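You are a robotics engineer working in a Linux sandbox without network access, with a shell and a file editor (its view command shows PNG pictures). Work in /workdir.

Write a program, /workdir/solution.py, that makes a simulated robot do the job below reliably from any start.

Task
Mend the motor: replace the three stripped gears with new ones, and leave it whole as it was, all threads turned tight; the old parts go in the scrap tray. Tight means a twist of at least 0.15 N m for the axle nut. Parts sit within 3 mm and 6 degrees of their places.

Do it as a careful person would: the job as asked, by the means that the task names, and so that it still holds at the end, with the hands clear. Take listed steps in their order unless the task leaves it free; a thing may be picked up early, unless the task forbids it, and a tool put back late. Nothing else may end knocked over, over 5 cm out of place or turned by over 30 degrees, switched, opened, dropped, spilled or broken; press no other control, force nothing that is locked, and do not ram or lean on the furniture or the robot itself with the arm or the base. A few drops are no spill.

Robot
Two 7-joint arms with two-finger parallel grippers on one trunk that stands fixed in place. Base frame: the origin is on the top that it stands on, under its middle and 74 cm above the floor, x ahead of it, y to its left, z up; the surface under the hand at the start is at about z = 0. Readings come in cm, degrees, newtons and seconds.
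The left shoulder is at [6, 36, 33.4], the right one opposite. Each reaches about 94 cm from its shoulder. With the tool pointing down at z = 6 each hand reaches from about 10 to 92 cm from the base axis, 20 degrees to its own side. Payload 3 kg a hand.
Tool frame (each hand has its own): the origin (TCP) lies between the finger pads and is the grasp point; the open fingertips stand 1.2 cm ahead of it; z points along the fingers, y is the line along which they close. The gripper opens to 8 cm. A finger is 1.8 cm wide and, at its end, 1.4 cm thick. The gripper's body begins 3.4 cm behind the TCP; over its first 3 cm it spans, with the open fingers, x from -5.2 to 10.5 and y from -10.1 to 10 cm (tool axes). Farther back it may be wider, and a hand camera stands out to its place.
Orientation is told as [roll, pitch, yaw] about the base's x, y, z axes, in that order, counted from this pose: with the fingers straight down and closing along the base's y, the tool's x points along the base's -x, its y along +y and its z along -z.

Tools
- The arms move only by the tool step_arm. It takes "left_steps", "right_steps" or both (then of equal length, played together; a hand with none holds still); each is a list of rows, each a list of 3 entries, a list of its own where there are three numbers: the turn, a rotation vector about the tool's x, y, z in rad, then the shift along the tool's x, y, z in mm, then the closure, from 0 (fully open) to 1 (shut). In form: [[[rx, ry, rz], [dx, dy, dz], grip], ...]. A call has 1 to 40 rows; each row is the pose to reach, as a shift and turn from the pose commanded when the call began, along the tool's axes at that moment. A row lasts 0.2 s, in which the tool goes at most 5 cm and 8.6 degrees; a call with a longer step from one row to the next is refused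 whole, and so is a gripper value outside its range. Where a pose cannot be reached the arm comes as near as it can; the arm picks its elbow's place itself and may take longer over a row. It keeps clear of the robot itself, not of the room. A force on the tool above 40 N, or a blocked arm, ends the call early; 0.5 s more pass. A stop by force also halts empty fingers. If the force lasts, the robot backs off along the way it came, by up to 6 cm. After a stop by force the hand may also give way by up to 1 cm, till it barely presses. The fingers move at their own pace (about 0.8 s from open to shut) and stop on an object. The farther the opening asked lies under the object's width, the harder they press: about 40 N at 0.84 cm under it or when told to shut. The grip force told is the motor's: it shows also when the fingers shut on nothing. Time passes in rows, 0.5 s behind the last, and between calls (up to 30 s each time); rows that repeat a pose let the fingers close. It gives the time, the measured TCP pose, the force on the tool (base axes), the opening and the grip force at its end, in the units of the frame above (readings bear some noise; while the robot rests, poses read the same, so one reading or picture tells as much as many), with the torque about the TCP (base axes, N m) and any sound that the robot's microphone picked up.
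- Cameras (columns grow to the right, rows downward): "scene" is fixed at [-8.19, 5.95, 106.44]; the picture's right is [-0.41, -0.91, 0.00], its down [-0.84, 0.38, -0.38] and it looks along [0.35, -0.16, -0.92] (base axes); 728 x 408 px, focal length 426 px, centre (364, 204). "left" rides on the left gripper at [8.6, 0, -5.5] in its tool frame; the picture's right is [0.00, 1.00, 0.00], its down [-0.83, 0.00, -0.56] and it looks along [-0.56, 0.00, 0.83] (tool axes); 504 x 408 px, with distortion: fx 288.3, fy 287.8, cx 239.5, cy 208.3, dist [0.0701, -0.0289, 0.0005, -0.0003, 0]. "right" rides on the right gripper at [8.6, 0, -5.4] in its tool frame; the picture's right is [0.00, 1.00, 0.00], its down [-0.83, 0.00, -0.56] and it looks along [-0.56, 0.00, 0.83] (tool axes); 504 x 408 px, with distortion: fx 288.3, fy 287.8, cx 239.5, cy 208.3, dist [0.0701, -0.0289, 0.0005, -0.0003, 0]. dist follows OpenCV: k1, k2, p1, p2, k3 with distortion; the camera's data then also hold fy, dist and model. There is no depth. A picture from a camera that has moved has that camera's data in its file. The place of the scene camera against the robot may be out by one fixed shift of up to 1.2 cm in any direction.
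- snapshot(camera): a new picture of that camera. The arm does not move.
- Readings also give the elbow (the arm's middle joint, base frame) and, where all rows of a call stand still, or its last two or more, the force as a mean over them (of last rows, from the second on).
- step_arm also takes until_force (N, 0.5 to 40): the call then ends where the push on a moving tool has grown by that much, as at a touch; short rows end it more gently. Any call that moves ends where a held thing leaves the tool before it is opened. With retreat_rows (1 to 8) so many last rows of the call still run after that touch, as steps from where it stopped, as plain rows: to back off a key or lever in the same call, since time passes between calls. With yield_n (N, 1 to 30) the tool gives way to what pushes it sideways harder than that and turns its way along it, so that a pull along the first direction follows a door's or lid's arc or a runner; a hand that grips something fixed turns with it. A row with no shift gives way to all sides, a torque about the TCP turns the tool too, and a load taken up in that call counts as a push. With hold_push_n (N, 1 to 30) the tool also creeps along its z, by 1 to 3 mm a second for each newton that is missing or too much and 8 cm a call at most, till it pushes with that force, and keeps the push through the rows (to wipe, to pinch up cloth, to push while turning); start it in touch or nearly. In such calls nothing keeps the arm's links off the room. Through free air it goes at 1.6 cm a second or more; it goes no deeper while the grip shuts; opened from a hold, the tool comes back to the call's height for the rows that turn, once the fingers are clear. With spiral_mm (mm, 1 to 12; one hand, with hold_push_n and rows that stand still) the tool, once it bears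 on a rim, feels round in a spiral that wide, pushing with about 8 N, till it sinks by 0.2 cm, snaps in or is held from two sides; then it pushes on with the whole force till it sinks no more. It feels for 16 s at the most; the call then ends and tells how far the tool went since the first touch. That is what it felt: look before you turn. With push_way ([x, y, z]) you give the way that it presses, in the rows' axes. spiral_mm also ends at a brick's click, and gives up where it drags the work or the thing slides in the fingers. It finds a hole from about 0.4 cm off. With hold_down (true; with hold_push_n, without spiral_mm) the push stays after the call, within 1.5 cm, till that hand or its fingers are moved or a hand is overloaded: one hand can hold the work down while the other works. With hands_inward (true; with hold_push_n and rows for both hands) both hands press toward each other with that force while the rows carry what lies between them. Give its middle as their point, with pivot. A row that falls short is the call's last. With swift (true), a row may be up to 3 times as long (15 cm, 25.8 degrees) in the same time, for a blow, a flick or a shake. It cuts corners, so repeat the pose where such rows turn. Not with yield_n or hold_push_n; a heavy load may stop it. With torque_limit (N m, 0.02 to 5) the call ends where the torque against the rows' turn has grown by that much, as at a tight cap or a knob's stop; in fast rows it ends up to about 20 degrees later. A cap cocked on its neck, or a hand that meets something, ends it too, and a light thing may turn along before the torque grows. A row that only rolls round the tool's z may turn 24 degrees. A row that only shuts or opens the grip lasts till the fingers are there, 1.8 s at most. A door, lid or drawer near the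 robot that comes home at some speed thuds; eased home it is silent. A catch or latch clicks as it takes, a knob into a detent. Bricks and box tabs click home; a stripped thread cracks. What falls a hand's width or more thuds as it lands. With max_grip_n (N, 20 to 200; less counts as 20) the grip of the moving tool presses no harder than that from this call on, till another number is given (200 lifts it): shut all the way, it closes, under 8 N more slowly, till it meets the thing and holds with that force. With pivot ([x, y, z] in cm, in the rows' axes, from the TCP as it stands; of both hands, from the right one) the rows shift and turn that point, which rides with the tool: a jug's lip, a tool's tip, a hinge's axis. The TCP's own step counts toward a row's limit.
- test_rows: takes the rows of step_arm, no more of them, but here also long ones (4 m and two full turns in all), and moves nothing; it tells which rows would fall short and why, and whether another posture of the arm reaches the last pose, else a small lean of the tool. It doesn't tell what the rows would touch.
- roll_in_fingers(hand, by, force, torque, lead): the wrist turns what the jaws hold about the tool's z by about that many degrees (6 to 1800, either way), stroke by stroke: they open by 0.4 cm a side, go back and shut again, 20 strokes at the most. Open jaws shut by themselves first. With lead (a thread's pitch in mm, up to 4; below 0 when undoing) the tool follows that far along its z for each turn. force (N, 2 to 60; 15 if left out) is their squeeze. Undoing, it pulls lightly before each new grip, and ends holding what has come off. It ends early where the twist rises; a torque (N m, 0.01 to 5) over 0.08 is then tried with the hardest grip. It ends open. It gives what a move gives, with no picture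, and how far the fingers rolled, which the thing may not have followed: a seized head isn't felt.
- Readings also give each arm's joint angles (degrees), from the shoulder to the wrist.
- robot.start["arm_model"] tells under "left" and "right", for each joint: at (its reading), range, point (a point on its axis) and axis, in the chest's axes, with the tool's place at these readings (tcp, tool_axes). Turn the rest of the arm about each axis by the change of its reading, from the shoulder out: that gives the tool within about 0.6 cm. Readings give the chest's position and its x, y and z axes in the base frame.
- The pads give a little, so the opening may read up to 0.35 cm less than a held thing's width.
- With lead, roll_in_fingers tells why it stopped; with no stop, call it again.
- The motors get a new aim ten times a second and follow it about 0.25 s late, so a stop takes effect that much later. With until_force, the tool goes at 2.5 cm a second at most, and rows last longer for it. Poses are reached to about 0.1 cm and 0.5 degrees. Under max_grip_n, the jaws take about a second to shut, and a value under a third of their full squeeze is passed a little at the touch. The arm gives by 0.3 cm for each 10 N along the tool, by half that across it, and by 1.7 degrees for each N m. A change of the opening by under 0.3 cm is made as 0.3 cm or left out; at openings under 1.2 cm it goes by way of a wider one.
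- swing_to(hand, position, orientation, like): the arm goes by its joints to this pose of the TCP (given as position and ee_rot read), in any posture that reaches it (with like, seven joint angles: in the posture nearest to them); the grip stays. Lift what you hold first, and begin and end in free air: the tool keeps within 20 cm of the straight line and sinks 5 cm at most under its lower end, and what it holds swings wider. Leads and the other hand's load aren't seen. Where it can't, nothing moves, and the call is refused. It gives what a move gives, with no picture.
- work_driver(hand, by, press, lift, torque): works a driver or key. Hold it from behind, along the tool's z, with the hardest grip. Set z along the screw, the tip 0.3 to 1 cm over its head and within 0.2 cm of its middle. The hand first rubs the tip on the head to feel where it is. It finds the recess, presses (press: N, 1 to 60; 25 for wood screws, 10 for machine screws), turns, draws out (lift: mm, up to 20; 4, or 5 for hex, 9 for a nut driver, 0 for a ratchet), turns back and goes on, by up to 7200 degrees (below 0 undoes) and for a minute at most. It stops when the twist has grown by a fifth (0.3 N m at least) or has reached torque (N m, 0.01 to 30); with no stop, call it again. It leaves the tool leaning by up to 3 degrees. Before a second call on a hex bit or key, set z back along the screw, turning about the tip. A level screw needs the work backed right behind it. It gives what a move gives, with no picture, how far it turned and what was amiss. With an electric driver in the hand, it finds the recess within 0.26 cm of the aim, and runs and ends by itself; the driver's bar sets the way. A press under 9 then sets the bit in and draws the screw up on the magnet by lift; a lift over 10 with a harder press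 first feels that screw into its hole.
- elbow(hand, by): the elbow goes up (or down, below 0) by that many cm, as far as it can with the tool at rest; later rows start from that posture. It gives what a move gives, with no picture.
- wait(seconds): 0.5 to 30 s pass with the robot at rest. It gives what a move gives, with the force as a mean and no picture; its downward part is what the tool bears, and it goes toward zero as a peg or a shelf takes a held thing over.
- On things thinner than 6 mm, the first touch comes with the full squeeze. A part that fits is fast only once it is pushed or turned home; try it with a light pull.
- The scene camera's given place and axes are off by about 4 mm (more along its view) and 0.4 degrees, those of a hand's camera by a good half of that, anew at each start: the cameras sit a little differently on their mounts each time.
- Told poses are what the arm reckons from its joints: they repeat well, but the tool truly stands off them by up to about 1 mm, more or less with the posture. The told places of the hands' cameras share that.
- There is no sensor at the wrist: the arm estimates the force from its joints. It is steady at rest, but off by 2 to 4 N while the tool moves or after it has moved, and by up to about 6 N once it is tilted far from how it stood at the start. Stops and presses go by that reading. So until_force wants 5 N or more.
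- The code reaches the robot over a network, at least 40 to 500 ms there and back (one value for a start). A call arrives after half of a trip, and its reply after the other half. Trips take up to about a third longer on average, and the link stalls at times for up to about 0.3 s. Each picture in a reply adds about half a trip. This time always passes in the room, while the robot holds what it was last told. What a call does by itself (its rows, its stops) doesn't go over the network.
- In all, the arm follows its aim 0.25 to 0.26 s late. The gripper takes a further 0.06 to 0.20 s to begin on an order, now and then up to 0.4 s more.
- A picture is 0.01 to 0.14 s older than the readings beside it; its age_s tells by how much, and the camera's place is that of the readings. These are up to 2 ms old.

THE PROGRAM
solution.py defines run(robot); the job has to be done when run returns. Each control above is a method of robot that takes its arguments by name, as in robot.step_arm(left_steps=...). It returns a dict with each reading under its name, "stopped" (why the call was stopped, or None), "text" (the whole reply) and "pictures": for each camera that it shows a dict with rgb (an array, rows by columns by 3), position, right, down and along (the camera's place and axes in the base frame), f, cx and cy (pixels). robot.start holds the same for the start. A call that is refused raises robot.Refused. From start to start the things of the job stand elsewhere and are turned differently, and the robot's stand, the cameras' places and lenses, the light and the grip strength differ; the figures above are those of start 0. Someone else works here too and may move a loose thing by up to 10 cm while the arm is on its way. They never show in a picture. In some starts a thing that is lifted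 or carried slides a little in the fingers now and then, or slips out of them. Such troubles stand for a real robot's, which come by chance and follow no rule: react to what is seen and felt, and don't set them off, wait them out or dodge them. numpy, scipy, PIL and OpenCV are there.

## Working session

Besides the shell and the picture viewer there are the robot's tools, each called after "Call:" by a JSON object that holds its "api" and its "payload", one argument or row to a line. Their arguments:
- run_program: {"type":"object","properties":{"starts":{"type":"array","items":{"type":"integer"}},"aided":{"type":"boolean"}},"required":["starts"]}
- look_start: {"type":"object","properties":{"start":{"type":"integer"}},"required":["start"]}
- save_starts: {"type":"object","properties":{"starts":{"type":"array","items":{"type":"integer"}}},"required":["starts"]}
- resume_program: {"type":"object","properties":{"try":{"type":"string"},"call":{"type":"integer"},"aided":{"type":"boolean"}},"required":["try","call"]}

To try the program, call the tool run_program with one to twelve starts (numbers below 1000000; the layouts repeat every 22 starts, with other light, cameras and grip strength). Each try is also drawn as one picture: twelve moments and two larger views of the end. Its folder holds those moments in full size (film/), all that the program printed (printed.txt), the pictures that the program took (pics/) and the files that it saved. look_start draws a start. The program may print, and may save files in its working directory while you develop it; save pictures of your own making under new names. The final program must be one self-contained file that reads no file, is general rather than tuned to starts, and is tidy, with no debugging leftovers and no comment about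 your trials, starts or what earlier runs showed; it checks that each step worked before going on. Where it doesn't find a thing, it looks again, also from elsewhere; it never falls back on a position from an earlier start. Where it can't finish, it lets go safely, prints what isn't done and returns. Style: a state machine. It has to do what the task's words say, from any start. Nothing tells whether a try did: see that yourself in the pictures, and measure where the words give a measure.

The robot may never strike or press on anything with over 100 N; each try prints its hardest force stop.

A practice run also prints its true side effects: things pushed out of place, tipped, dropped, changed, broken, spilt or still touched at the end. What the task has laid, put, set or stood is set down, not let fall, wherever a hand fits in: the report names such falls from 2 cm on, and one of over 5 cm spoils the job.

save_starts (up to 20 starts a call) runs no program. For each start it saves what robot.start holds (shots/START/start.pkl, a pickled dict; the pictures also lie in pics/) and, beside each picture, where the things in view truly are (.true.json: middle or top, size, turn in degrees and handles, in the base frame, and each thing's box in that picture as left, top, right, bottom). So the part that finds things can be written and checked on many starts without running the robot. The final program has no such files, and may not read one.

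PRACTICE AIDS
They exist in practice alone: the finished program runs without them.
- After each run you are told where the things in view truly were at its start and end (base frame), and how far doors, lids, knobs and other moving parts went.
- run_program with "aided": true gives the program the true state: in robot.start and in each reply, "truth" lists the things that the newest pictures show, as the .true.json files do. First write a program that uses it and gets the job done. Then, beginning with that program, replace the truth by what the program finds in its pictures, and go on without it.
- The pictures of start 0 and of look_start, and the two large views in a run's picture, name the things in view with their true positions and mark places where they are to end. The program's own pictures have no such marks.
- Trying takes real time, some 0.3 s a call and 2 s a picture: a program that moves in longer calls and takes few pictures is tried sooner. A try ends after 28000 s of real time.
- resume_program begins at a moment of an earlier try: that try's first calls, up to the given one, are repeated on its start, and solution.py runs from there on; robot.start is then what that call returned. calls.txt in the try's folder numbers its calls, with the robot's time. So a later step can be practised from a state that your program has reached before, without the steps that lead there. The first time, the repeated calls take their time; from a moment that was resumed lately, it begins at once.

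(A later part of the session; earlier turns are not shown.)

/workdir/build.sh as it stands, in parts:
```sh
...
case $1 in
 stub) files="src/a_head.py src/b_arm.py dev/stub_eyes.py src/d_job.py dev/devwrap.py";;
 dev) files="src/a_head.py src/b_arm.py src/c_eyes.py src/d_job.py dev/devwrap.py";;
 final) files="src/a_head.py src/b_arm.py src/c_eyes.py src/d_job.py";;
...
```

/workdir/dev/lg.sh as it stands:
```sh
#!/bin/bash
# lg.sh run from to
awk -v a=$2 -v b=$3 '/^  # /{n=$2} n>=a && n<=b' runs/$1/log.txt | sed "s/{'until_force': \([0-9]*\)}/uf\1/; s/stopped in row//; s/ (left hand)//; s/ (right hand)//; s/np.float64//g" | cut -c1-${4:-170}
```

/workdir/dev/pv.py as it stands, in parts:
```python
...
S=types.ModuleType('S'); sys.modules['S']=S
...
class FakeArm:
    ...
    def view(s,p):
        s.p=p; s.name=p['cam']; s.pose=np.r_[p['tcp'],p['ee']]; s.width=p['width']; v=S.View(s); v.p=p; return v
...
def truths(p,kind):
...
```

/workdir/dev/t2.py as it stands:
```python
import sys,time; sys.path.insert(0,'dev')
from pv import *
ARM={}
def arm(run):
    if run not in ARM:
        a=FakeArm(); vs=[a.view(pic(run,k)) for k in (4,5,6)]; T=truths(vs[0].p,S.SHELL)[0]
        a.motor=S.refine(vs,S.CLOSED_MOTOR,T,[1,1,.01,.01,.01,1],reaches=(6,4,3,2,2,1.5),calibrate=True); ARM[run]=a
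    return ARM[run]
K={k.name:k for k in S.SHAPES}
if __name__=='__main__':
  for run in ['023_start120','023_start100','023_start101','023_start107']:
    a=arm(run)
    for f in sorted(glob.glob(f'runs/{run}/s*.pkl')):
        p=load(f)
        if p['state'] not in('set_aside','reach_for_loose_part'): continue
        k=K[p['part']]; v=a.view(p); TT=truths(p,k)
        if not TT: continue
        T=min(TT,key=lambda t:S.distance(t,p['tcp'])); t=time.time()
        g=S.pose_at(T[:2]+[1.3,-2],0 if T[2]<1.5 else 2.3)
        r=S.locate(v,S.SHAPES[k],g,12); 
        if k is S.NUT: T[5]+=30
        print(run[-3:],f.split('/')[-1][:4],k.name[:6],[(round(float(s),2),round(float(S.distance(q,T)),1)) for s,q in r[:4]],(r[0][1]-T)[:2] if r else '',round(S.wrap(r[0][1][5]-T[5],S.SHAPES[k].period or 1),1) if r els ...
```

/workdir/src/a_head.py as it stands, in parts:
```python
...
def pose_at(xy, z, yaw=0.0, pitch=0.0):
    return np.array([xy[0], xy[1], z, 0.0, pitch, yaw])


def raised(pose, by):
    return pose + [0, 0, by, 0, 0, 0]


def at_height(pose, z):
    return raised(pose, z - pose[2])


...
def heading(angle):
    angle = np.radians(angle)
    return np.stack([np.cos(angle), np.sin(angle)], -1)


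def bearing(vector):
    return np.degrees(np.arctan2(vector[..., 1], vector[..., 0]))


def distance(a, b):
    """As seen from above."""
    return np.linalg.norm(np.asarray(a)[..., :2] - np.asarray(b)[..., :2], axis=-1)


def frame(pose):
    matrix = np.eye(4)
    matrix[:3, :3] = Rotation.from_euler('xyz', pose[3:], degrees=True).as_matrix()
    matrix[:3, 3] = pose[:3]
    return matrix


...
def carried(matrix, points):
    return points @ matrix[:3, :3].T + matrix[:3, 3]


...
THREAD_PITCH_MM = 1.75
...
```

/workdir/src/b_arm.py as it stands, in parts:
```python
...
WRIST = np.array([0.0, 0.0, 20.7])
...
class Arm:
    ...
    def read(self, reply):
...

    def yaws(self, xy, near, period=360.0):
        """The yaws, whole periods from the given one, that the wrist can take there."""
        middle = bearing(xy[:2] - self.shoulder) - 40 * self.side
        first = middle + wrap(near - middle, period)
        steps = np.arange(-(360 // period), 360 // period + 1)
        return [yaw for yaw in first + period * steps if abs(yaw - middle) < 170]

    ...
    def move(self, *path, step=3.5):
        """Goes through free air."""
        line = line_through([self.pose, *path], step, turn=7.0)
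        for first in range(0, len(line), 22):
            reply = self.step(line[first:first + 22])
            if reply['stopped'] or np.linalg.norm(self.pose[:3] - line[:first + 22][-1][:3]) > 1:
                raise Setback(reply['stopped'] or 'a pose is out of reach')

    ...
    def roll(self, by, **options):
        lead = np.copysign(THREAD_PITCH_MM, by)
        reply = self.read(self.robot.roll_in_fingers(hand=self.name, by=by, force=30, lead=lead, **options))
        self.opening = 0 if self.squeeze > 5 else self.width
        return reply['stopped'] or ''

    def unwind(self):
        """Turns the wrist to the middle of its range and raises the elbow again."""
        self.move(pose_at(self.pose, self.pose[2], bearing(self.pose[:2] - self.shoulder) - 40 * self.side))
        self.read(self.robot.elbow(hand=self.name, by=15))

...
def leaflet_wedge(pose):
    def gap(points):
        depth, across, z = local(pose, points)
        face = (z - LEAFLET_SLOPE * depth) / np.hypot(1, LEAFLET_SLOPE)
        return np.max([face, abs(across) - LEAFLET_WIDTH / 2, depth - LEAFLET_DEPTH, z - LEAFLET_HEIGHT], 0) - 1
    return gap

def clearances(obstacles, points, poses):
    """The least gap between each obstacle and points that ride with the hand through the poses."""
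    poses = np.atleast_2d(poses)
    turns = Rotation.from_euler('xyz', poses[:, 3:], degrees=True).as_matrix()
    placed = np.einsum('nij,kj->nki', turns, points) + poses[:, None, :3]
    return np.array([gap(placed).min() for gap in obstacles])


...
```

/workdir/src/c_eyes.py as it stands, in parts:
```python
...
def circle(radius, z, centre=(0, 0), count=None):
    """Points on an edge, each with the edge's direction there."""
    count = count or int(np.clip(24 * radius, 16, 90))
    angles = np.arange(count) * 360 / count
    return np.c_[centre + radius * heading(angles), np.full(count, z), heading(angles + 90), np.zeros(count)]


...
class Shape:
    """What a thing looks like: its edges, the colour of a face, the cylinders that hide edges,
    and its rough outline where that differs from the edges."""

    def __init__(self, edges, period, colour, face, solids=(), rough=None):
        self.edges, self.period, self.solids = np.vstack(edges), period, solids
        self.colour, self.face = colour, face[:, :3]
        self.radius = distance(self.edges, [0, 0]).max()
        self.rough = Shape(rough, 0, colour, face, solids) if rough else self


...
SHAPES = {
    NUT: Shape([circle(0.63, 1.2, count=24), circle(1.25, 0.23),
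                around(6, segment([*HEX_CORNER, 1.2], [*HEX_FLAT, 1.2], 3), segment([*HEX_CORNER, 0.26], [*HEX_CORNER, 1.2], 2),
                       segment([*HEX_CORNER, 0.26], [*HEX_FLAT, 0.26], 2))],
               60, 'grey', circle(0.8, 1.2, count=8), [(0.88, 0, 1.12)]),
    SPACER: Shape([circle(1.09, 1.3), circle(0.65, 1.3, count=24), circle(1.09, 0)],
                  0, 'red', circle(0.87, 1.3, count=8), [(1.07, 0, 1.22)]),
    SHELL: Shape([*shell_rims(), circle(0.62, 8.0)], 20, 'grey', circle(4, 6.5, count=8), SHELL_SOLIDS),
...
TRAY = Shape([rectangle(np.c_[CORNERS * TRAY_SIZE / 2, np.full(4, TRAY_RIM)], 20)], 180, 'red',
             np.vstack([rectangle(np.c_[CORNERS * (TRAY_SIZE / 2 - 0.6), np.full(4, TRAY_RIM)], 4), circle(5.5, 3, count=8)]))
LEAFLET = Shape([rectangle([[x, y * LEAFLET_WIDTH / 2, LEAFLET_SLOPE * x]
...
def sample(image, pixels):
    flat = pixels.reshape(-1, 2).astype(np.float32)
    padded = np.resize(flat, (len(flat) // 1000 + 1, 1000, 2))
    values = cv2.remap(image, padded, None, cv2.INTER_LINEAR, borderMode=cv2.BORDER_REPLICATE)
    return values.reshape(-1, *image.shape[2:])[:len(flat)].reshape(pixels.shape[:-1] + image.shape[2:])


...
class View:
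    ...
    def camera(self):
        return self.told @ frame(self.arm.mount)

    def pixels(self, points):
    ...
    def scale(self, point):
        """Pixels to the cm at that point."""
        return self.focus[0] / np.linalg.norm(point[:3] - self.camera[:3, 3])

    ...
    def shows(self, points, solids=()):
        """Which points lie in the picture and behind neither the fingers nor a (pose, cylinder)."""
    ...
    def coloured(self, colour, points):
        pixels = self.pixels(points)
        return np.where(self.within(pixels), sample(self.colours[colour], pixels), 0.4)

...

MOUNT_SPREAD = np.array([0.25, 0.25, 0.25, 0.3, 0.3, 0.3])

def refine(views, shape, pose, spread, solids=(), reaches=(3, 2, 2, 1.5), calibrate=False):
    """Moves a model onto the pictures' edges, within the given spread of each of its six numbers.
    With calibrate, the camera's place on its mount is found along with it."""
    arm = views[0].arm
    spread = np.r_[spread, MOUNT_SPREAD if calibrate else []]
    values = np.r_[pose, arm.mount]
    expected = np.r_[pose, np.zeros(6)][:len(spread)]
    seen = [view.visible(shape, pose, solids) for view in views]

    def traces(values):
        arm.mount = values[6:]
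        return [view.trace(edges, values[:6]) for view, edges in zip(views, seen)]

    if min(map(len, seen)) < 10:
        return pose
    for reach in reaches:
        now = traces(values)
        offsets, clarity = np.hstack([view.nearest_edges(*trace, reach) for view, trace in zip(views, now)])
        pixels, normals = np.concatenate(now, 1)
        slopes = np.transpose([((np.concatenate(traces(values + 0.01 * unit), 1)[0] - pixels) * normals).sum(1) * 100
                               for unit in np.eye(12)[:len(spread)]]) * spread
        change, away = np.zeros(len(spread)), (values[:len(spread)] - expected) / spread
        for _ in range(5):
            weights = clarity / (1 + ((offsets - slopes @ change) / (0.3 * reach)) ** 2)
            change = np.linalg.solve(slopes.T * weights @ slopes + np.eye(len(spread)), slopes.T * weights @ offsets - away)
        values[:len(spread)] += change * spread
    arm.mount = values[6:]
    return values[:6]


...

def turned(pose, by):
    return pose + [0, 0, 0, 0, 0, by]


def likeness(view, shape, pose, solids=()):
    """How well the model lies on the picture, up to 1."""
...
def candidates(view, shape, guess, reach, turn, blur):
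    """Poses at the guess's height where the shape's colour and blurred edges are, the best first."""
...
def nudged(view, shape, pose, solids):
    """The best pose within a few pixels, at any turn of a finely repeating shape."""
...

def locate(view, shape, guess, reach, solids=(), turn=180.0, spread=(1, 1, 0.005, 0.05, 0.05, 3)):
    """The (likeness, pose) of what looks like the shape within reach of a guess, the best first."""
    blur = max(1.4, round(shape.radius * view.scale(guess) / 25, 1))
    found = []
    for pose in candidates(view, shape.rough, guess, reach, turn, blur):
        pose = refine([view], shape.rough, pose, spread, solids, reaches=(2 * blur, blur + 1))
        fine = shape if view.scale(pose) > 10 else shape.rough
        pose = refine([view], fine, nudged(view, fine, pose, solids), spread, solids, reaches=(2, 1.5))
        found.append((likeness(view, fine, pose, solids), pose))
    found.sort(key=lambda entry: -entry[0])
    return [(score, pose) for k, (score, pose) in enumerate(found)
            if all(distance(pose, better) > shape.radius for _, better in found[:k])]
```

```bash
cd /workdir && cat dev/kin.py | cut -c1-220; grep -n -m12 'roll_in' runs/023_start120/log.txt | cut -c1-420; grep -n -i 'spiral_mm' runs/023_start120/log.txt | cut -c1-400; bash dev/lg.sh 023_start120 0 22 200
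```

```text
import numpy as np, pickle
from scipy.spatial.transform import Rotation as Rot
from scipy.optimize import least_squares
R0 = np.diag([-1.0, 1.0, -1.0])
def rot_of(rpy): return Rot.from_euler('xyz', rpy, degrees=True).as_matrix() @ R0
def down(yaw, pitch=0, roll=0): return rot_of([roll, pitch, yaw])
LO=np.array([-164,-99,-164,6,-164,-33,-209.]); HI=np.array([164,99,164,174,164,179,119.])
A=[0,0,0,8.25,-8.25,0,8.8]; D=[33.4,0,31.6,0,38.4,0,0]; AL=np.radians([0,-90,90,90,-90,90,90])
def frames(j,side):
    s=1 if side=='right' else -1
    q=np.radians([s*j[0],j[1],s*j[2],-j[3],s*j[4],180-j[5],s*j[6]])
    T=np.eye(4); T[:3,3]=[6,-36*s,0]; out=[]
    for i in range(7):
        c,sn,ca,sa=np.cos(q[i]),np.sin(q[i]),np.cos(AL[i]),np.sin(AL[i])
        T=T@np.array([[c,-sn,0,A[i]],[sn*ca,c*ca,-sa,-D[i]*sa],[sn*sa,c*sa,ca,D[i]*ca],[0,0,0,1]]); out.append(T)
    out.append(T@np.array([[-1,0,0,0],[0,-1,0,0],[0,0,1,20.7],[0,0,0,1]]))
    return out
def fk(j,side):
    T=frames(j,side)[-1]; return T[:3,3],T[:3,:3]
def caps(j,side):
    F=frames(j,side); P=lambda i,p:F[i][:3,:3]@np.array(p,float)+F[i][:3,3]
    s=1 if side=='right' else -1
    C={}
    C['l0']=(np.array([6,-36*s,3.]),np.array([6,-36*s,9.]),7.0)
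    C['l0b']=(np.array([3,-27*s,3.]),np.array([9,-27*s,3.]),6.5)
    C['l1']=(np.array([6,-36*s,14.]),np.array([6,-36*s,30.]),6.0)
    C['l2']=(P(1,[0,0,-7]),P(1,[0,0,7]),6.0)
    C['l3']=(P(2,[0,0,-26]),P(2,[0,0,-7]),6.0)
    C['l4']=(P(3,[0,0,-6]),P(3,[0,0,6]),6.0)
    C['l5']=(P(4,[0,0,-31]),P(4,[0,0,-21]),6.0)
    C['l5b']=(P(4,[0,6,-20]),P(4,[0,8,-1]),4.0)
    C['l6']=(P(5,[0,0,-8]),P(5,[0,0,1]),5.0)
    C['l7']=(P(6,[0,0,-4]),P(6,[0,0,7]),4.6)
    C['hand']=(P(7,[0,-7.5,-6.5]),P(7,[0,7.5,-6.5]),3.3)
    C['cam']=(P(7,[3,0,-9]),P(7,[9,0,-6]),2.0)
    C['box']=(P(7,[-3.6,0,-6]),P(7,[-3.6,0,-8]),2.0)
    return C
POLE={'pole':(np.array([0,0,12.]),np.array([-8,0,85.]),3.0),'br':(np.array([-4,0,10.]),np.array([5,0,10.]),3.5)}
def segd(a,b,c,d):
    u,v,w=b-a,d-c,a-c
    A_,B,C_,D_,E=u@u,u@v,v@v,u@w,v@w
    den=A_*C_-B*B
    s=np.clip((B*E-C_*D_)/den,0,1) if den>1e-9 else 0.
    t=np.clip((B*s+E)/C_,0,1); s=np.clip((B*t-D_)/A_,0,1)
    return np.linalg.norm(w+s*u-t*v)
def clear(C1,C2,k1=None,k2=None):
    return min((segd(a[0],a[1],b[0],b[1])-a[2]-b[2],n,m) for n,a in C1.items() if k1 is None or n in k1 for m,b in C2.items() if k2 is None or m in k2)
MOV=['l4','l5','l5b','l6','l7','hand','cam','box']
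def selfclear(C): return min(clear(C,C,['l5b','l6','l7','hand','cam','box'],['l0','l0b','l1','l2']),clear(C,POLE,MOV+['l3']))
def ik(p,R,side,seed,fix=None):
    def res(j):
        pp,RR=fk(j,side)
        r=np.r_[pp-p,20*Rot.from_matrix(RR@R.T).as_rotvec(),1e-4*(j-seed)]
        return r if fix is None else np.r_[r,0.3*(j[fix[0]]-fix[1])]
    o=least_squares(res,np.clip(seed,LO+.1,HI-.1),bounds=(LO,HI),x_scale=30,max_nfev=60)
    return o.x,np.linalg.norm(o.fun[:6])
if __name__=='__main__':
    for i in (0,2,10):
        s=pickle.load(open(f'/workdir/shots/{i}/start.pkl','rb'))
        for h in ('left','right'):
            p,R=fk(s[h+'_joint angles'],h); print(p.round(2),s[h+'_position'],Rot.from_matrix(R@R0).as_euler('xyz',degrees=True).round(1))
    for j in ([29.0, -23.0, 52.7, 162.7, 31.4, 36.4, 114.1],[29.5, 0.4, 27.6, 149.9, -43.8, 24.6, 96.5]):
        p,R=fk(j,'left'); print(p.round(2),Rot.from_matrix(R@R0).as_euler('xyz',degrees=True).round(1))
37:  # 38 146.1 r171 roll_in_fingers {'by': -1080, 'force': 30, 'lead': np.float64(-1.75)} [14.98,12.01,16.43] [0.4,-0.3,-49.4] [-0.5,2.6,-1.6] 2.96 [-2.0,38.9,81.0,135.5,-53.2,51.6,-194.5]  ['fingers rolled: -911.0', 'strokes: 7']
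38:  # 39 219.4 r272 roll_in_fingers {'by': -1080, 'force': 30, 'lead': np.float64(-1.75)} [15.0,12.0,17.02] [1.1,-0.5,-48.4] [0.6,0.2,-0.7] 3.03 [-3.2,39.4,82.7,135.7,-54.1,52.7,-194.8]  ['fingers rolled: -900.0', 'strokes: 6']
39:  # 40 250.8 r312 roll_in_fingers {'by': -1080, 'force': 30, 'lead': np.float64(-1.75)} [15.05,12.01,17.81] [1.0,-0.4,-48.1] [0.0,1.4,-2.3] 1.84 [-4.5,40.0,84.5,135.5,-53.7,54.0,-195.4] STOP it has come off its thread and is still held ['fingers rolled: -360.0', 'strokes: 3']
278:  # 243 576.9 r618  {'hold_push_n': 8, 'spiral_mm': 4} [16.74,9.0,9.68] [0.2,0.4,-56.4] [11.2,13.1,2.7] 4.22 [-34.6,-30.6,117.3,140.9,52.1,35.1,96.6]  ['the right tool went since the first touch: [-0.02, -0.04, -0.06]', 'stops so far: 1']
STATE survey axle nut
  # 1 1.1 r1   [48.09,6.44,44.97] [0.1,0.0,-0.1] [-0.6,0.2,-2.1] 7.99 [41.4,6.4,4.1,93.2,-0.5,80.4,45.6]  
  # 2 4.0 r2 swing_to  [39.06,-40.92,59.93] [12.0,0.0,-0.1] [-0.6,1.3,-0.5] 7.99 [17.4,-36.5,-20.1,111.1,0.2,103.5,1.1]  
  # 3 5.2 r3   [39.84,54.15,40.03] [0.1,0.0,0.0] [1.2,0.2,-0.2] 7.99 [-25.2,-31.6,-2.5,139.4,-1.4,72.1,-26.9]  
  # 4 10.4 r6   [33.99,-0.01,40.05] [0.1,-0.1,-100.3] [1.6,-0.7,-0.7] 7.99 [16.6,-22.0,31.4,128.0,11.9,71.2,-58.1]  
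  # 5 13.5 r7   [25.97,-0.05,39.94] [0.0,-0.2,-179.6] [0.8,1.6,-0.1] 7.99 [35.4,-28.4,21.9,135.0,10.9,72.1,-128.2]  
   pic s000_survey_axle (call 6)
  # 7 19.2 r11   [37.9,8.47,40.03] [0.2,0.0,-27.7] [0.2,-1.3,-0.4] 7.99 [-3.8,-31.9,37.6,132.9,19.3,74.3,-3.8]  
  # 8 20.8 r12   [40.02,9.9,40.03] [-0.1,-0.1,0.0] [0.5,0.6,0.2] 7.99 [-11.9,-32.4,41.4,131.8,21.6,74.7,18.8]  
  # 9 22.0 r13   [39.95,9.98,45.01] [-0.1,-0.1,0.0] [0.2,0.9,-0.9] 7.99 [-11.8,-32.7,38.8,125.2,20.1,81.7,19.3]  
  # 10 24.7 r14 swing_to  [38.97,41.03,59.95] [-12.0,-0.1,-0.2] [0.5,0.2,-0.5] 7.99 [17.4,-36.7,-20.2,111.1,0.1,103.5,0.7]  
  # 11 29.0 r16   [35.85,-0.18,40.07] [0.1,0.0,0.0] [0.7,1.3,0.1] 7.99 [26.5,-17.9,21.3,126.3,6.9,70.4,44.6]  
  # 13 34.7 r19   [29.51,9.68,40.08] [0.1,0.2,145.4] [1.4,-0.4,-1.6] 7.99 [44.6,-8.6,17.3,117.7,2.5,70.7,-84.6]  
  # 14 36.6 r20   [27.99,11.97,40.02] [0.1,0.0,179.9] [0.0,0.5,-1.3] 7.99 [47.3,-6.0,17.3,115.1,1.9,70.7,-116.0]  
   pic s001_survey_axle (call 15)
  # 17 43.4 r24   [36.99,-18.5,39.89] [0.3,-0.2,34.8] [-0.1,0.1,-0.6] 7.99 [17.0,-37.6,10.1,143.5,6.7,73.7,-11.7]  
  # 18 45.3 r25   [39.02,-26.09,39.98] [-0.2,0.0,0.0] [-0.8,1.5,-1.9] 7.99 [5.1,-39.6,9.5,144.7,6.1,74.7,10.9]  
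   pic s002_survey_axle (call 19)
  # 21 49.7 r28   [28.97,12.04,40.11] [0.0,0.0,-0.1] [-1.6,0.2,-1.7] 7.99 [12.9,-7.8,49.0,114.1,6.3,71.2,59.8]  
   pic s003_survey_axle (call 22)
```

```bash
cd /workdir && grep -B3 'FIT short' runs/023_start120/log.txt | cut -c1-200 | grep -v -e '^--' | awk 'NR%4!=1'; grep -h -i 'twist' runs/01*/log.txt runs/01*/printed.txt 2>/dev/null | cut -c1-330 | tail -4
```

```text
  # 222 521.9 r554  {'until_force': 7} [11.63,12.01,11.13] [-0.2,-0.1,174.5] [0.7,-0.1,1.0] 4.22 [27.1,22.0,52.5,139.0,-34.2,31.6,-67.1]  ['stops so far: 1']
  # 223 524.3 r557  {'until_force': 7} [11.65,12.01,9.76] [-0.1,-0.1,174.5] [-1.6,0.7,1.2] 4.22 [29.5,24.0,49.5,138.5,-37.1,30.6,-65.0]  ['stops so far: 1']
  . FIT short by -0.02000000000000668
  # 243 576.9 r618  {'hold_push_n': 8, 'spiral_mm': 4} [16.74,9.0,9.68] [0.2,0.4,-56.4] [11.2,13.1,2.7] 4.22 [-34.6,-30.6,117.3,140.9,52.1,35.1,96.6]  ['the right tool went since the first touch: [-0.
  # 244 577.9 r620  {'until_force': 7} [16.74,9.0,9.68] [0.0,0.6,-57.1] [10.6,14.2,7.6] 4.22 [-34.7,-30.6,117.3,140.9,52.3,35.3,97.0]  ['stops so far: 1']
  . FIT short by 0.01999999999999602
  # 294 620.6 r664  {'until_force': 7} [17.0,15.36,11.18] [0.1,15.0,53.2] [-0.2,1.0,-0.6] 4.22 [32.6,30.9,44.6,121.1,-19.7,52.2,36.6]  ['stops so far: 1']
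  # 295 623.3 r667  {'until_force': 7} [16.98,15.32,9.83] [0.0,15.0,52.7] [0.5,0.5,0.7] 4.22 [33.6,32.4,43.3,121.0,-20.7,50.8,37.6] STOP stopped in row 8 (right hand): touch ['stops so far: 1']
  . FIT short by 0.0699999999999914
  # 316 661.4 r706  {'until_force': 7} [15.22,12.04,17.24] [-0.1,40.3,-0.8] [-2.0,2.8,-0.6] 2.82 [20.0,19.4,48.9,129.7,28.0,56.0,50.2]  ['stops so far: 2']
  # 317 668.0 r716  {'until_force': 7} [15.23,12.02,11.51] [-0.1,40.3,-0.9] [-2.4,2.6,1.4] 2.82 [23.9,27.9,44.8,129.7,24.1,48.5,49.6]  ['stops so far: 2']
  . FIT short by -0.08000000000000185
  # 337 703.6 r760  {'until_force': 7} [15.02,11.88,17.24] [-0.4,-0.6,119.4] [-1.0,2.0,-4.7] 3.37 [20.7,8.4,57.7,139.8,-12.1,35.5,-31.4]  ['stops so far: 2']
  # 338 709.4 r772  {'until_force': 7} [15.03,11.96,12.93] [-0.2,-0.2,119.3] [0.1,1.2,-5.9] 3.37 [27.3,16.7,49.6,139.2,-24.5,31.9,-22.6] STOP stopped in row 23 (right hand): touch ['stops so far: 2']
  . FIT short by 0.030000000000001137
  # 357 740.5 r818  {'until_force': 7} [15.1,11.94,16.69] [0.1,-0.2,119.7] [0.0,0.0,-0.4] 2.07 [16.1,11.9,62.0,139.1,-17.5,36.4,-28.0]  ['stops so far: 2']
  # 358 743.8 r827  {'until_force': 7} [15.05,11.98,14.4] [0.1,-0.2,120.1] [-0.3,-2.1,2.7] 2.07 [20.4,16.2,56.8,138.9,-24.0,34.3,-23.9]  ['stops so far: 2']
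  . FIT short by 0.030000000000006466
## 62 837.8 roll_in_fingers {'by': 720, 'force': 30, 'lead': 1.75, 'torque': 0.3} [14.97, 1.96, 15.76] [0.2, -0.3, -139.2] [1.0, 0.7, -2.1] [-0.04, 0.11, 0.06] 3.35 0.0 [59.3, -14.3, 18.0, 164.7, 9.5, 28.8, -70.7] STOP the twist at the wrist rose to the torque asked for ['fingers rolled: 63.0', 'strokes: 3', 'stopped: the twist 
## 1 850.1 roll_in_fingers {'by': 90, 'force': 30, 'lead': 1.75, 'torque': 0.3} [14.97, 1.98, 15.76] [0.1, -0.4, -142.3] [2.2, 0.0, 0.3] [0.07, 0.25, -0.11] 2.95 0.1 [59.8, -14.2, 17.4, 164.6, 9.4, 29.1, -73.8] STOP the twist at the wrist rose to the torque asked for ['fingers rolled: 1.0', 'strokes: 2', 'stopped: the twist at t
```

```bash
cd /workdir && cp -r src src_v1 && python - <<'E'
s=open('src/b_arm.py').read()
a=s.index('def clearances(')
s=s[:a]+'''def riding(points, poses):
    """Where points that ride with the hand are at each of the poses."""
    turns = Rotation.from_euler('xyz', poses[:, 3:], degrees=True).as_matrix()
    return np.einsum('nij,kj->nki', turns, points) + poses[:, None, :3]


def forearm_points(arm, poses):
    """Points on the forearm's lower end, which bulges out to the right of the way the arm reaches."""
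    wrists = riding(WRIST[None], poses)
    offsets = np.stack(np.meshgrid([-14, -8.8, -4], [-13, -6, 4], [-5.5, 3]), -1).reshape(-1, 3)
    return riding(offsets, np.c_[wrists[:, 0], np.zeros((len(poses), 2)), bearing(wrists[:, 0, :2] - arm.shoulder)])


def cramp(arm, poses):
    """By how much the wrist comes nearer to its own shoulder than the elbow comfortably folds."""
    wrists = riding(WRIST[None], np.atleast_2d(poses))[:, 0]
    span = np.hypot(distance(wrists, arm.shoulder) - 8.8, wrists[:, 2] - 33.4)
    return max(0.0, 22.0 - span.min())
'''
s=s.replace("LEAFLET_HEIGHT], 0) - 1","LEAFLET_HEIGHT], 0)")
s=s.replace('''        self.move(pose_at(self.pose, self.pose[2], bearing(self.pose[:2] - self.shoulder) - 40 * self.side))
''','''        self.move(pose_at(self.pose, self.pose[2], self.easy_yaw(self.pose)))
''').replace('''        middle = bearing(xy[:2] - self.shoulder) - 40 * self.side
''','''        middle = self.easy_yaw(xy)
''').replace('''    def yaws(self''','''    def easy_yaw(self, xy):
        """The yaw at which the wrist is in the middle of its range there."""
        return bearing(xy[:2] - self.shoulder) - 40 * self.side

    def yaws(self''')
s=s.replace("lead = np.copysign(THREAD_PITCH_MM, by)","lead = THREAD_PITCH_MM if by > 0 else -THREAD_PITCH_MM")
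open('src/b_arm.py','w').write(s)

s=open('src/c_eyes.py').read()
s=s.replace('''    and its rough outline where that differs from the edges."""

    def __init__(self, edges, period, colour, face, solids=(), rough=None):
        self.edges, self.period, self.solids = np.vstack(edges), period, solids
''','''    the likeness that is enough to know it by, and its rough outline where that differs."""

    def __init__(self, edges, period, colour, face, solids=(), enough=0.35, rough=None):
        self.edges, self.period, self.solids, self.enough = np.vstack(edges), period, solids, enough
''').replace("Shape(rough, 0, colour, face, solids) if","Shape(rough, 0, colour, face, solids, enough=0.65) if")
s=s.replace("[(0.88, 0, 1.12)]),","[(0.88, 0, 1.12)], enough=0.3),").replace("[(1.07, 0, 1.22)]),","[(1.07, 0, 1.22)], enough=0.5),")
s=s.replace("circle(5.5, 3, count=8)]))","circle(5.5, 3, count=8)]),\n             enough=0.5)")
a=s.index('def locate(')
s=s[:a]+'''def locate(view, shape, guess, reach, solids=(), turn=180.0, spread=LYING):
    """The (likeness, pose) of what looks like the shape within reach of a guess, the best first."""
    blur = max(1.4, round(shape.radius * view.scale(guess) / 25, 1))
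    found = []
    for pose in candidates(view, shape.rough, guess, reach, turn, blur):
        pose = refine([view], shape.rough, pose, spread, solids, reaches=(2 * blur, blur + 1))
        fine = shape if view.scale(pose) > 10 else shape.rough
        pose = refine([view], fine, nudged(view, fine, pose, solids), spread, solids, reaches=(2, 1.5))
        score = likeness(view, fine, pose, solids)
        if score > fine.enough:
            found.append((score, pose))
    return distinct(found, shape.radius)


def distinct(found, apart):
    found = sorted(found, key=lambda entry: -entry[0])
    return [(score, pose) for k, (score, pose) in enumerate(found)
            if all(distance(pose, better) > apart for _, better in found[:k])]


def in_fingers(view, kind, guess):
    """The pose of a held part, which may have slid or tipped in the fingers; None if it isn't there."""
    shape = SHAPES[kind]
    found = [hit for sunk in (0, 0.35, 0.7) for hit in locate(view, shape, raised(guess, -sunk), 0.6, spread=HELD)]
    if not found:
        return None
    pose = max(found, key=lambda entry: entry[0])[1]
    if abs(pose[2] - guess[2]) > 0.15 or np.linalg.norm(pose[3:5] - guess[3:5]) > 2.5:
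        return pose
    return refine([view], shape, np.r_[pose[:2], guess[2:5], pose[5]], LYING)


def on_post(view, kind, home, solids):
    """The pose of a part that is on its axle or pin, at any height; None if it isn't there."""
    found = []
    for z in np.arange(kind.seat, kind.entry + 0.5, 0.5):
        for score, pose in locate(view, SHAPES[kind], at_height(home, z), 0.4, solids):
            ray = pose[:3] + [0, 0, kind.height] - view.camera[:3, 3]
            pose[:3] += ray * ((home - pose)[:2] @ ray[:2]) / (ray[:2] @ ray[:2])
            if distance(pose, home) < 0.3 and abs(pose[2] - z) < 0.6:
                found.append((score, pose))
    return max(found, key=lambda entry: entry[0])[1] if found else None


def lettering(view, shell):
    """The fine light marks on the shell's top, by radius and by degree of the shell's own angle."""
    radii, angles = np.meshgrid(np.arange(2.6, 5.6, 0.1), np.arange(360), indexing='ij')
    points = carried(frame(shell), np.dstack([radii[..., None] * heading(angles), np.full(radii.shape, 6.53)]))
    grey = sample(view.image.mean(2), view.pixels(points))
    marks = np.clip(cv2.morphologyEx(np.log(grey + 10), cv2.MORPH_TOPHAT, np.ones((5, 5))) - 0.15, 0, 0.3)
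    seen = view.shows(points.reshape(-1, 3), [(shell, (2.0, 6, 8.3)), (shell, (1.5, 8, 11.2))]).reshape(radii.shape)
    return ndimage.gaussian_filter(marks * seen, 1.5, mode=('nearest', 'wrap'))


def by_lettering(view, shell, known):
    """The shell's pose with the one of its eighteen like yaws at which the lettering lies as known."""
    marks = lettering(view, shell)
    return turned(shell, max(range(-180, 180, 20), key=lambda by: (np.roll(marks, -by, 1) * known).sum()))


class Bench:
    """The bare table, as far as some pictures show it."""
    CORNER, CELLS = np.array([-10, -100]), (110, 200)

    def __init__(self, views):
        cells = np.indices(self.CELLS).reshape(2, -1).T
        points = np.c_[cells + self.CORNER, np.zeros(len(cells))]
        bare = np.any([view.coloured('table', points) > 0.5 for view in views], 0).reshape(self.CELLS)
        bare = ndimage.binary_opening(bare, iterations=2)
        hull = cv2.convexHull(np.argwhere(bare)[:, ::-1].astype(np.int32))
        indoors = cv2.fillConvexPoly(np.zeros(self.CELLS, np.uint8), hull, 1) > 0
        self.maps = [ndimage.distance_transform_edt(free) - ndimage.distance_transform_edt(~free) for free in (bare, indoors)]

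    def lookup(self, which, points):
        cells = np.clip(np.round(points[..., :2] - self.CORNER).astype(int), 0, np.array(self.CELLS) - 1)
        return self.maps[which][cells[..., 0], cells[..., 1]]

    def room(self, points):
        return self.lookup(0, points)

    def clutter(self, points):
        """The gap to whatever covers the table, taken to be twice as high as it is far from bare table."""
        return self.room(points) + 0.5 * points[..., 2]

    def walls(self, points):
        return self.lookup(1, points)
'''
s=s.replace("MOUNT_SPREAD = np.array([0.25, 0.25, 0.25, 0.3, 0.3, 0.3])","""LYING = (1, 1, 0.005, 0.05, 0.05, 3)     # spreads of x, y, z, roll, pitch and yaw
HELD = (1, 1, 0.2, 3, 3, 3)
MOUNT_SPREAD = (0.25, 0.25, 0.25, 0.3, 0.3, 0.3)""")
s=s.replace('''def turned(pose, by):
    return pose + [0, 0, 0, 0, 0, by]


''','')
s=s.replace("    spread = np.r_[spread, MOUNT_SPREAD if calibrate else []]","    spread = np.r_[spread, MOUNT_SPREAD if calibrate else ()]")
open('src/c_eyes.py','w').write(s)
h=open('src/a_head.py').read()
h=h.replace('''def at_height(''','''def turned(pose, by):
    return pose + [0, 0, 0, 0, 0, by]


def at_height(''')
open('src/a_head.py','w').write(h)
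E
cat > dev/t6.py <<'E'
from t2 import *
run='023_start120'; a=arm(run); ax=S.pose_at(a.motor,0); solids=[(ax,(0.65,9,15.9))]
for k,kind,az in ((10,S.SPACER,None),(13,S.SHELL,None),(16,S.PLATE,None),(21,S.OLD_GEAR,180),(22,S.OLD_GEAR,180),(25,S.OLD_GEAR,-60),(26,S.OLD_GEAR,-60),(29,S.OLD_GEAR,60),(35,S.NEW_GEAR,180),(36,S.NEW_GEAR,180),(40,S.NEW_GEAR,-60),(45,S.NEW_GEAR,60),(53,S.SHELL,None),(57,S.SPACER,None),(7,S.NUT,None),(10,S.NUT,None),(13,S.SPACER,None),(16,S.SHELL,None),(21,S.PLATE,None)):
    v=a.view(pic(run,k)); home=S.pose_at(ax[:2]+(0 if az is None else 3.375*S.heading(az)),kind.seat,az or 0); t=time.time()
    r=S.on_post(v,kind,home,solids)
    print(k,kind.name,None if r is None else ((r-home)[[0,1,2,5]],round(S.likeness(v,S.SHAPES[kind],r,solids),2)),round(time.time()-t,1))
ims=[]
for run,ks in (('023_start120',(15,50)),('023_start100',(15,)),('023_start107',(15,))):
    a=arm(run); known=sum(S.lettering(a.view(pic(run,k)),a.motor) for k in (4,5,6)); ims.append(known)
    for k in ks:
        v=a.view(pic(run,k)); T=truths(v.p,S.SHELL)[0]; q=S.locate(v,S.SHAPES[S.SHELL],S.turned(T,100),2)[0][1]
        m=S.lettering(v,q); ims.append(m); sc=np.array([(np.roll(m,-b,1)*known).sum() for b in range(-180,180,20)])
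        print(run,k,S.by_lettering(v,q,known)[5],T[5],np.sort(sc)[::-1][:4])
ims=[cv2.cvtColor(cv2.resize((i/i.max()*255).astype('u1'),None,fx=2,fy=2),cv2.COLOR_GRAY2BGR) for i in ims]
for run in ('022_start100','022_start104','022_start120'):
    a=FakeArm(); b=S.Bench([a.view(pic(run,k)) for k in range(4)]); im=np.dstack([(b.maps[0]>0)*200,(b.maps[1]>0)*120,np.zeros(b.CELLS)]).astype('u1'); ims.append(cv2.resize(im[::-1,::-1],None,fx=3,fy=3))
cv2.imwrite('v/a.png',np.vstack([np.pad(np.vstack(ims[:7]),((0,0),(0,1080),(0,0))),np.hstack(ims[7:])]))
E
python dev/t6.py
```

```text
10 spacer (array([ 0.01,  0.01,  0.02, -0.  ]), np.float64(0.76)) 0.1
13 hub shell (array([ 0.02,  0.01, -0.02, -9.97]), np.float64(0.64)) 2.1
16 retaining plate (array([  0.  ,  -0.04,   0.02, -59.89]), np.float64(0.78)) 0.9
21 stripped gear None 0.2
22 stripped gear None 0.0
25 stripped gear None 0.1
26 stripped gear None 0.0
29 stripped gear (array([ 0.02, -0.01, -0.01,  0.1 ]), np.float64(0.41)) 0.2
35 new gear None 0.1
36 new gear (array([ 0.  ,  0.01, -0.04, -0.26]), np.float64(0.76)) 0.3
40 new gear (array([ 0.03,  0.02,  0.06, -0.13]), np.float64(0.65)) 0.3
45 new gear (array([ 0.02, -0.02,  0.1 ,  0.09]), np.float64(0.69)) 0.3
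53 hub shell (array([  0.01,   0.  ,  -0.1 , -10.46]), np.float64(0.54)) 1.9
57 spacer (array([ 0.05,  0.03, -0.07, -0.  ]), np.float64(0.72)) 0.1
7 axle nut (array([ 0.02,  0.01, -0.04,  0.05]), np.float64(0.77)) 0.5
10 axle nut None 0.5
13 spacer None 0.0
16 hub shell None 1.3
21 retaining plate None 0.9
023_start120 15 -147.56605527982902 -148.0 [22.29  9.68  7.26  6.56]
023_start120 50 -147.54553029087447 -148.0 [23.33  9.57  7.75  6.07]
023_start100 15 -18.366266960368236 -18.0 [13.65  4.7   2.98  2.44]
023_start107 15 -27.503071943973325 -27.0 [23.94  9.57  7.5   6.64]
```

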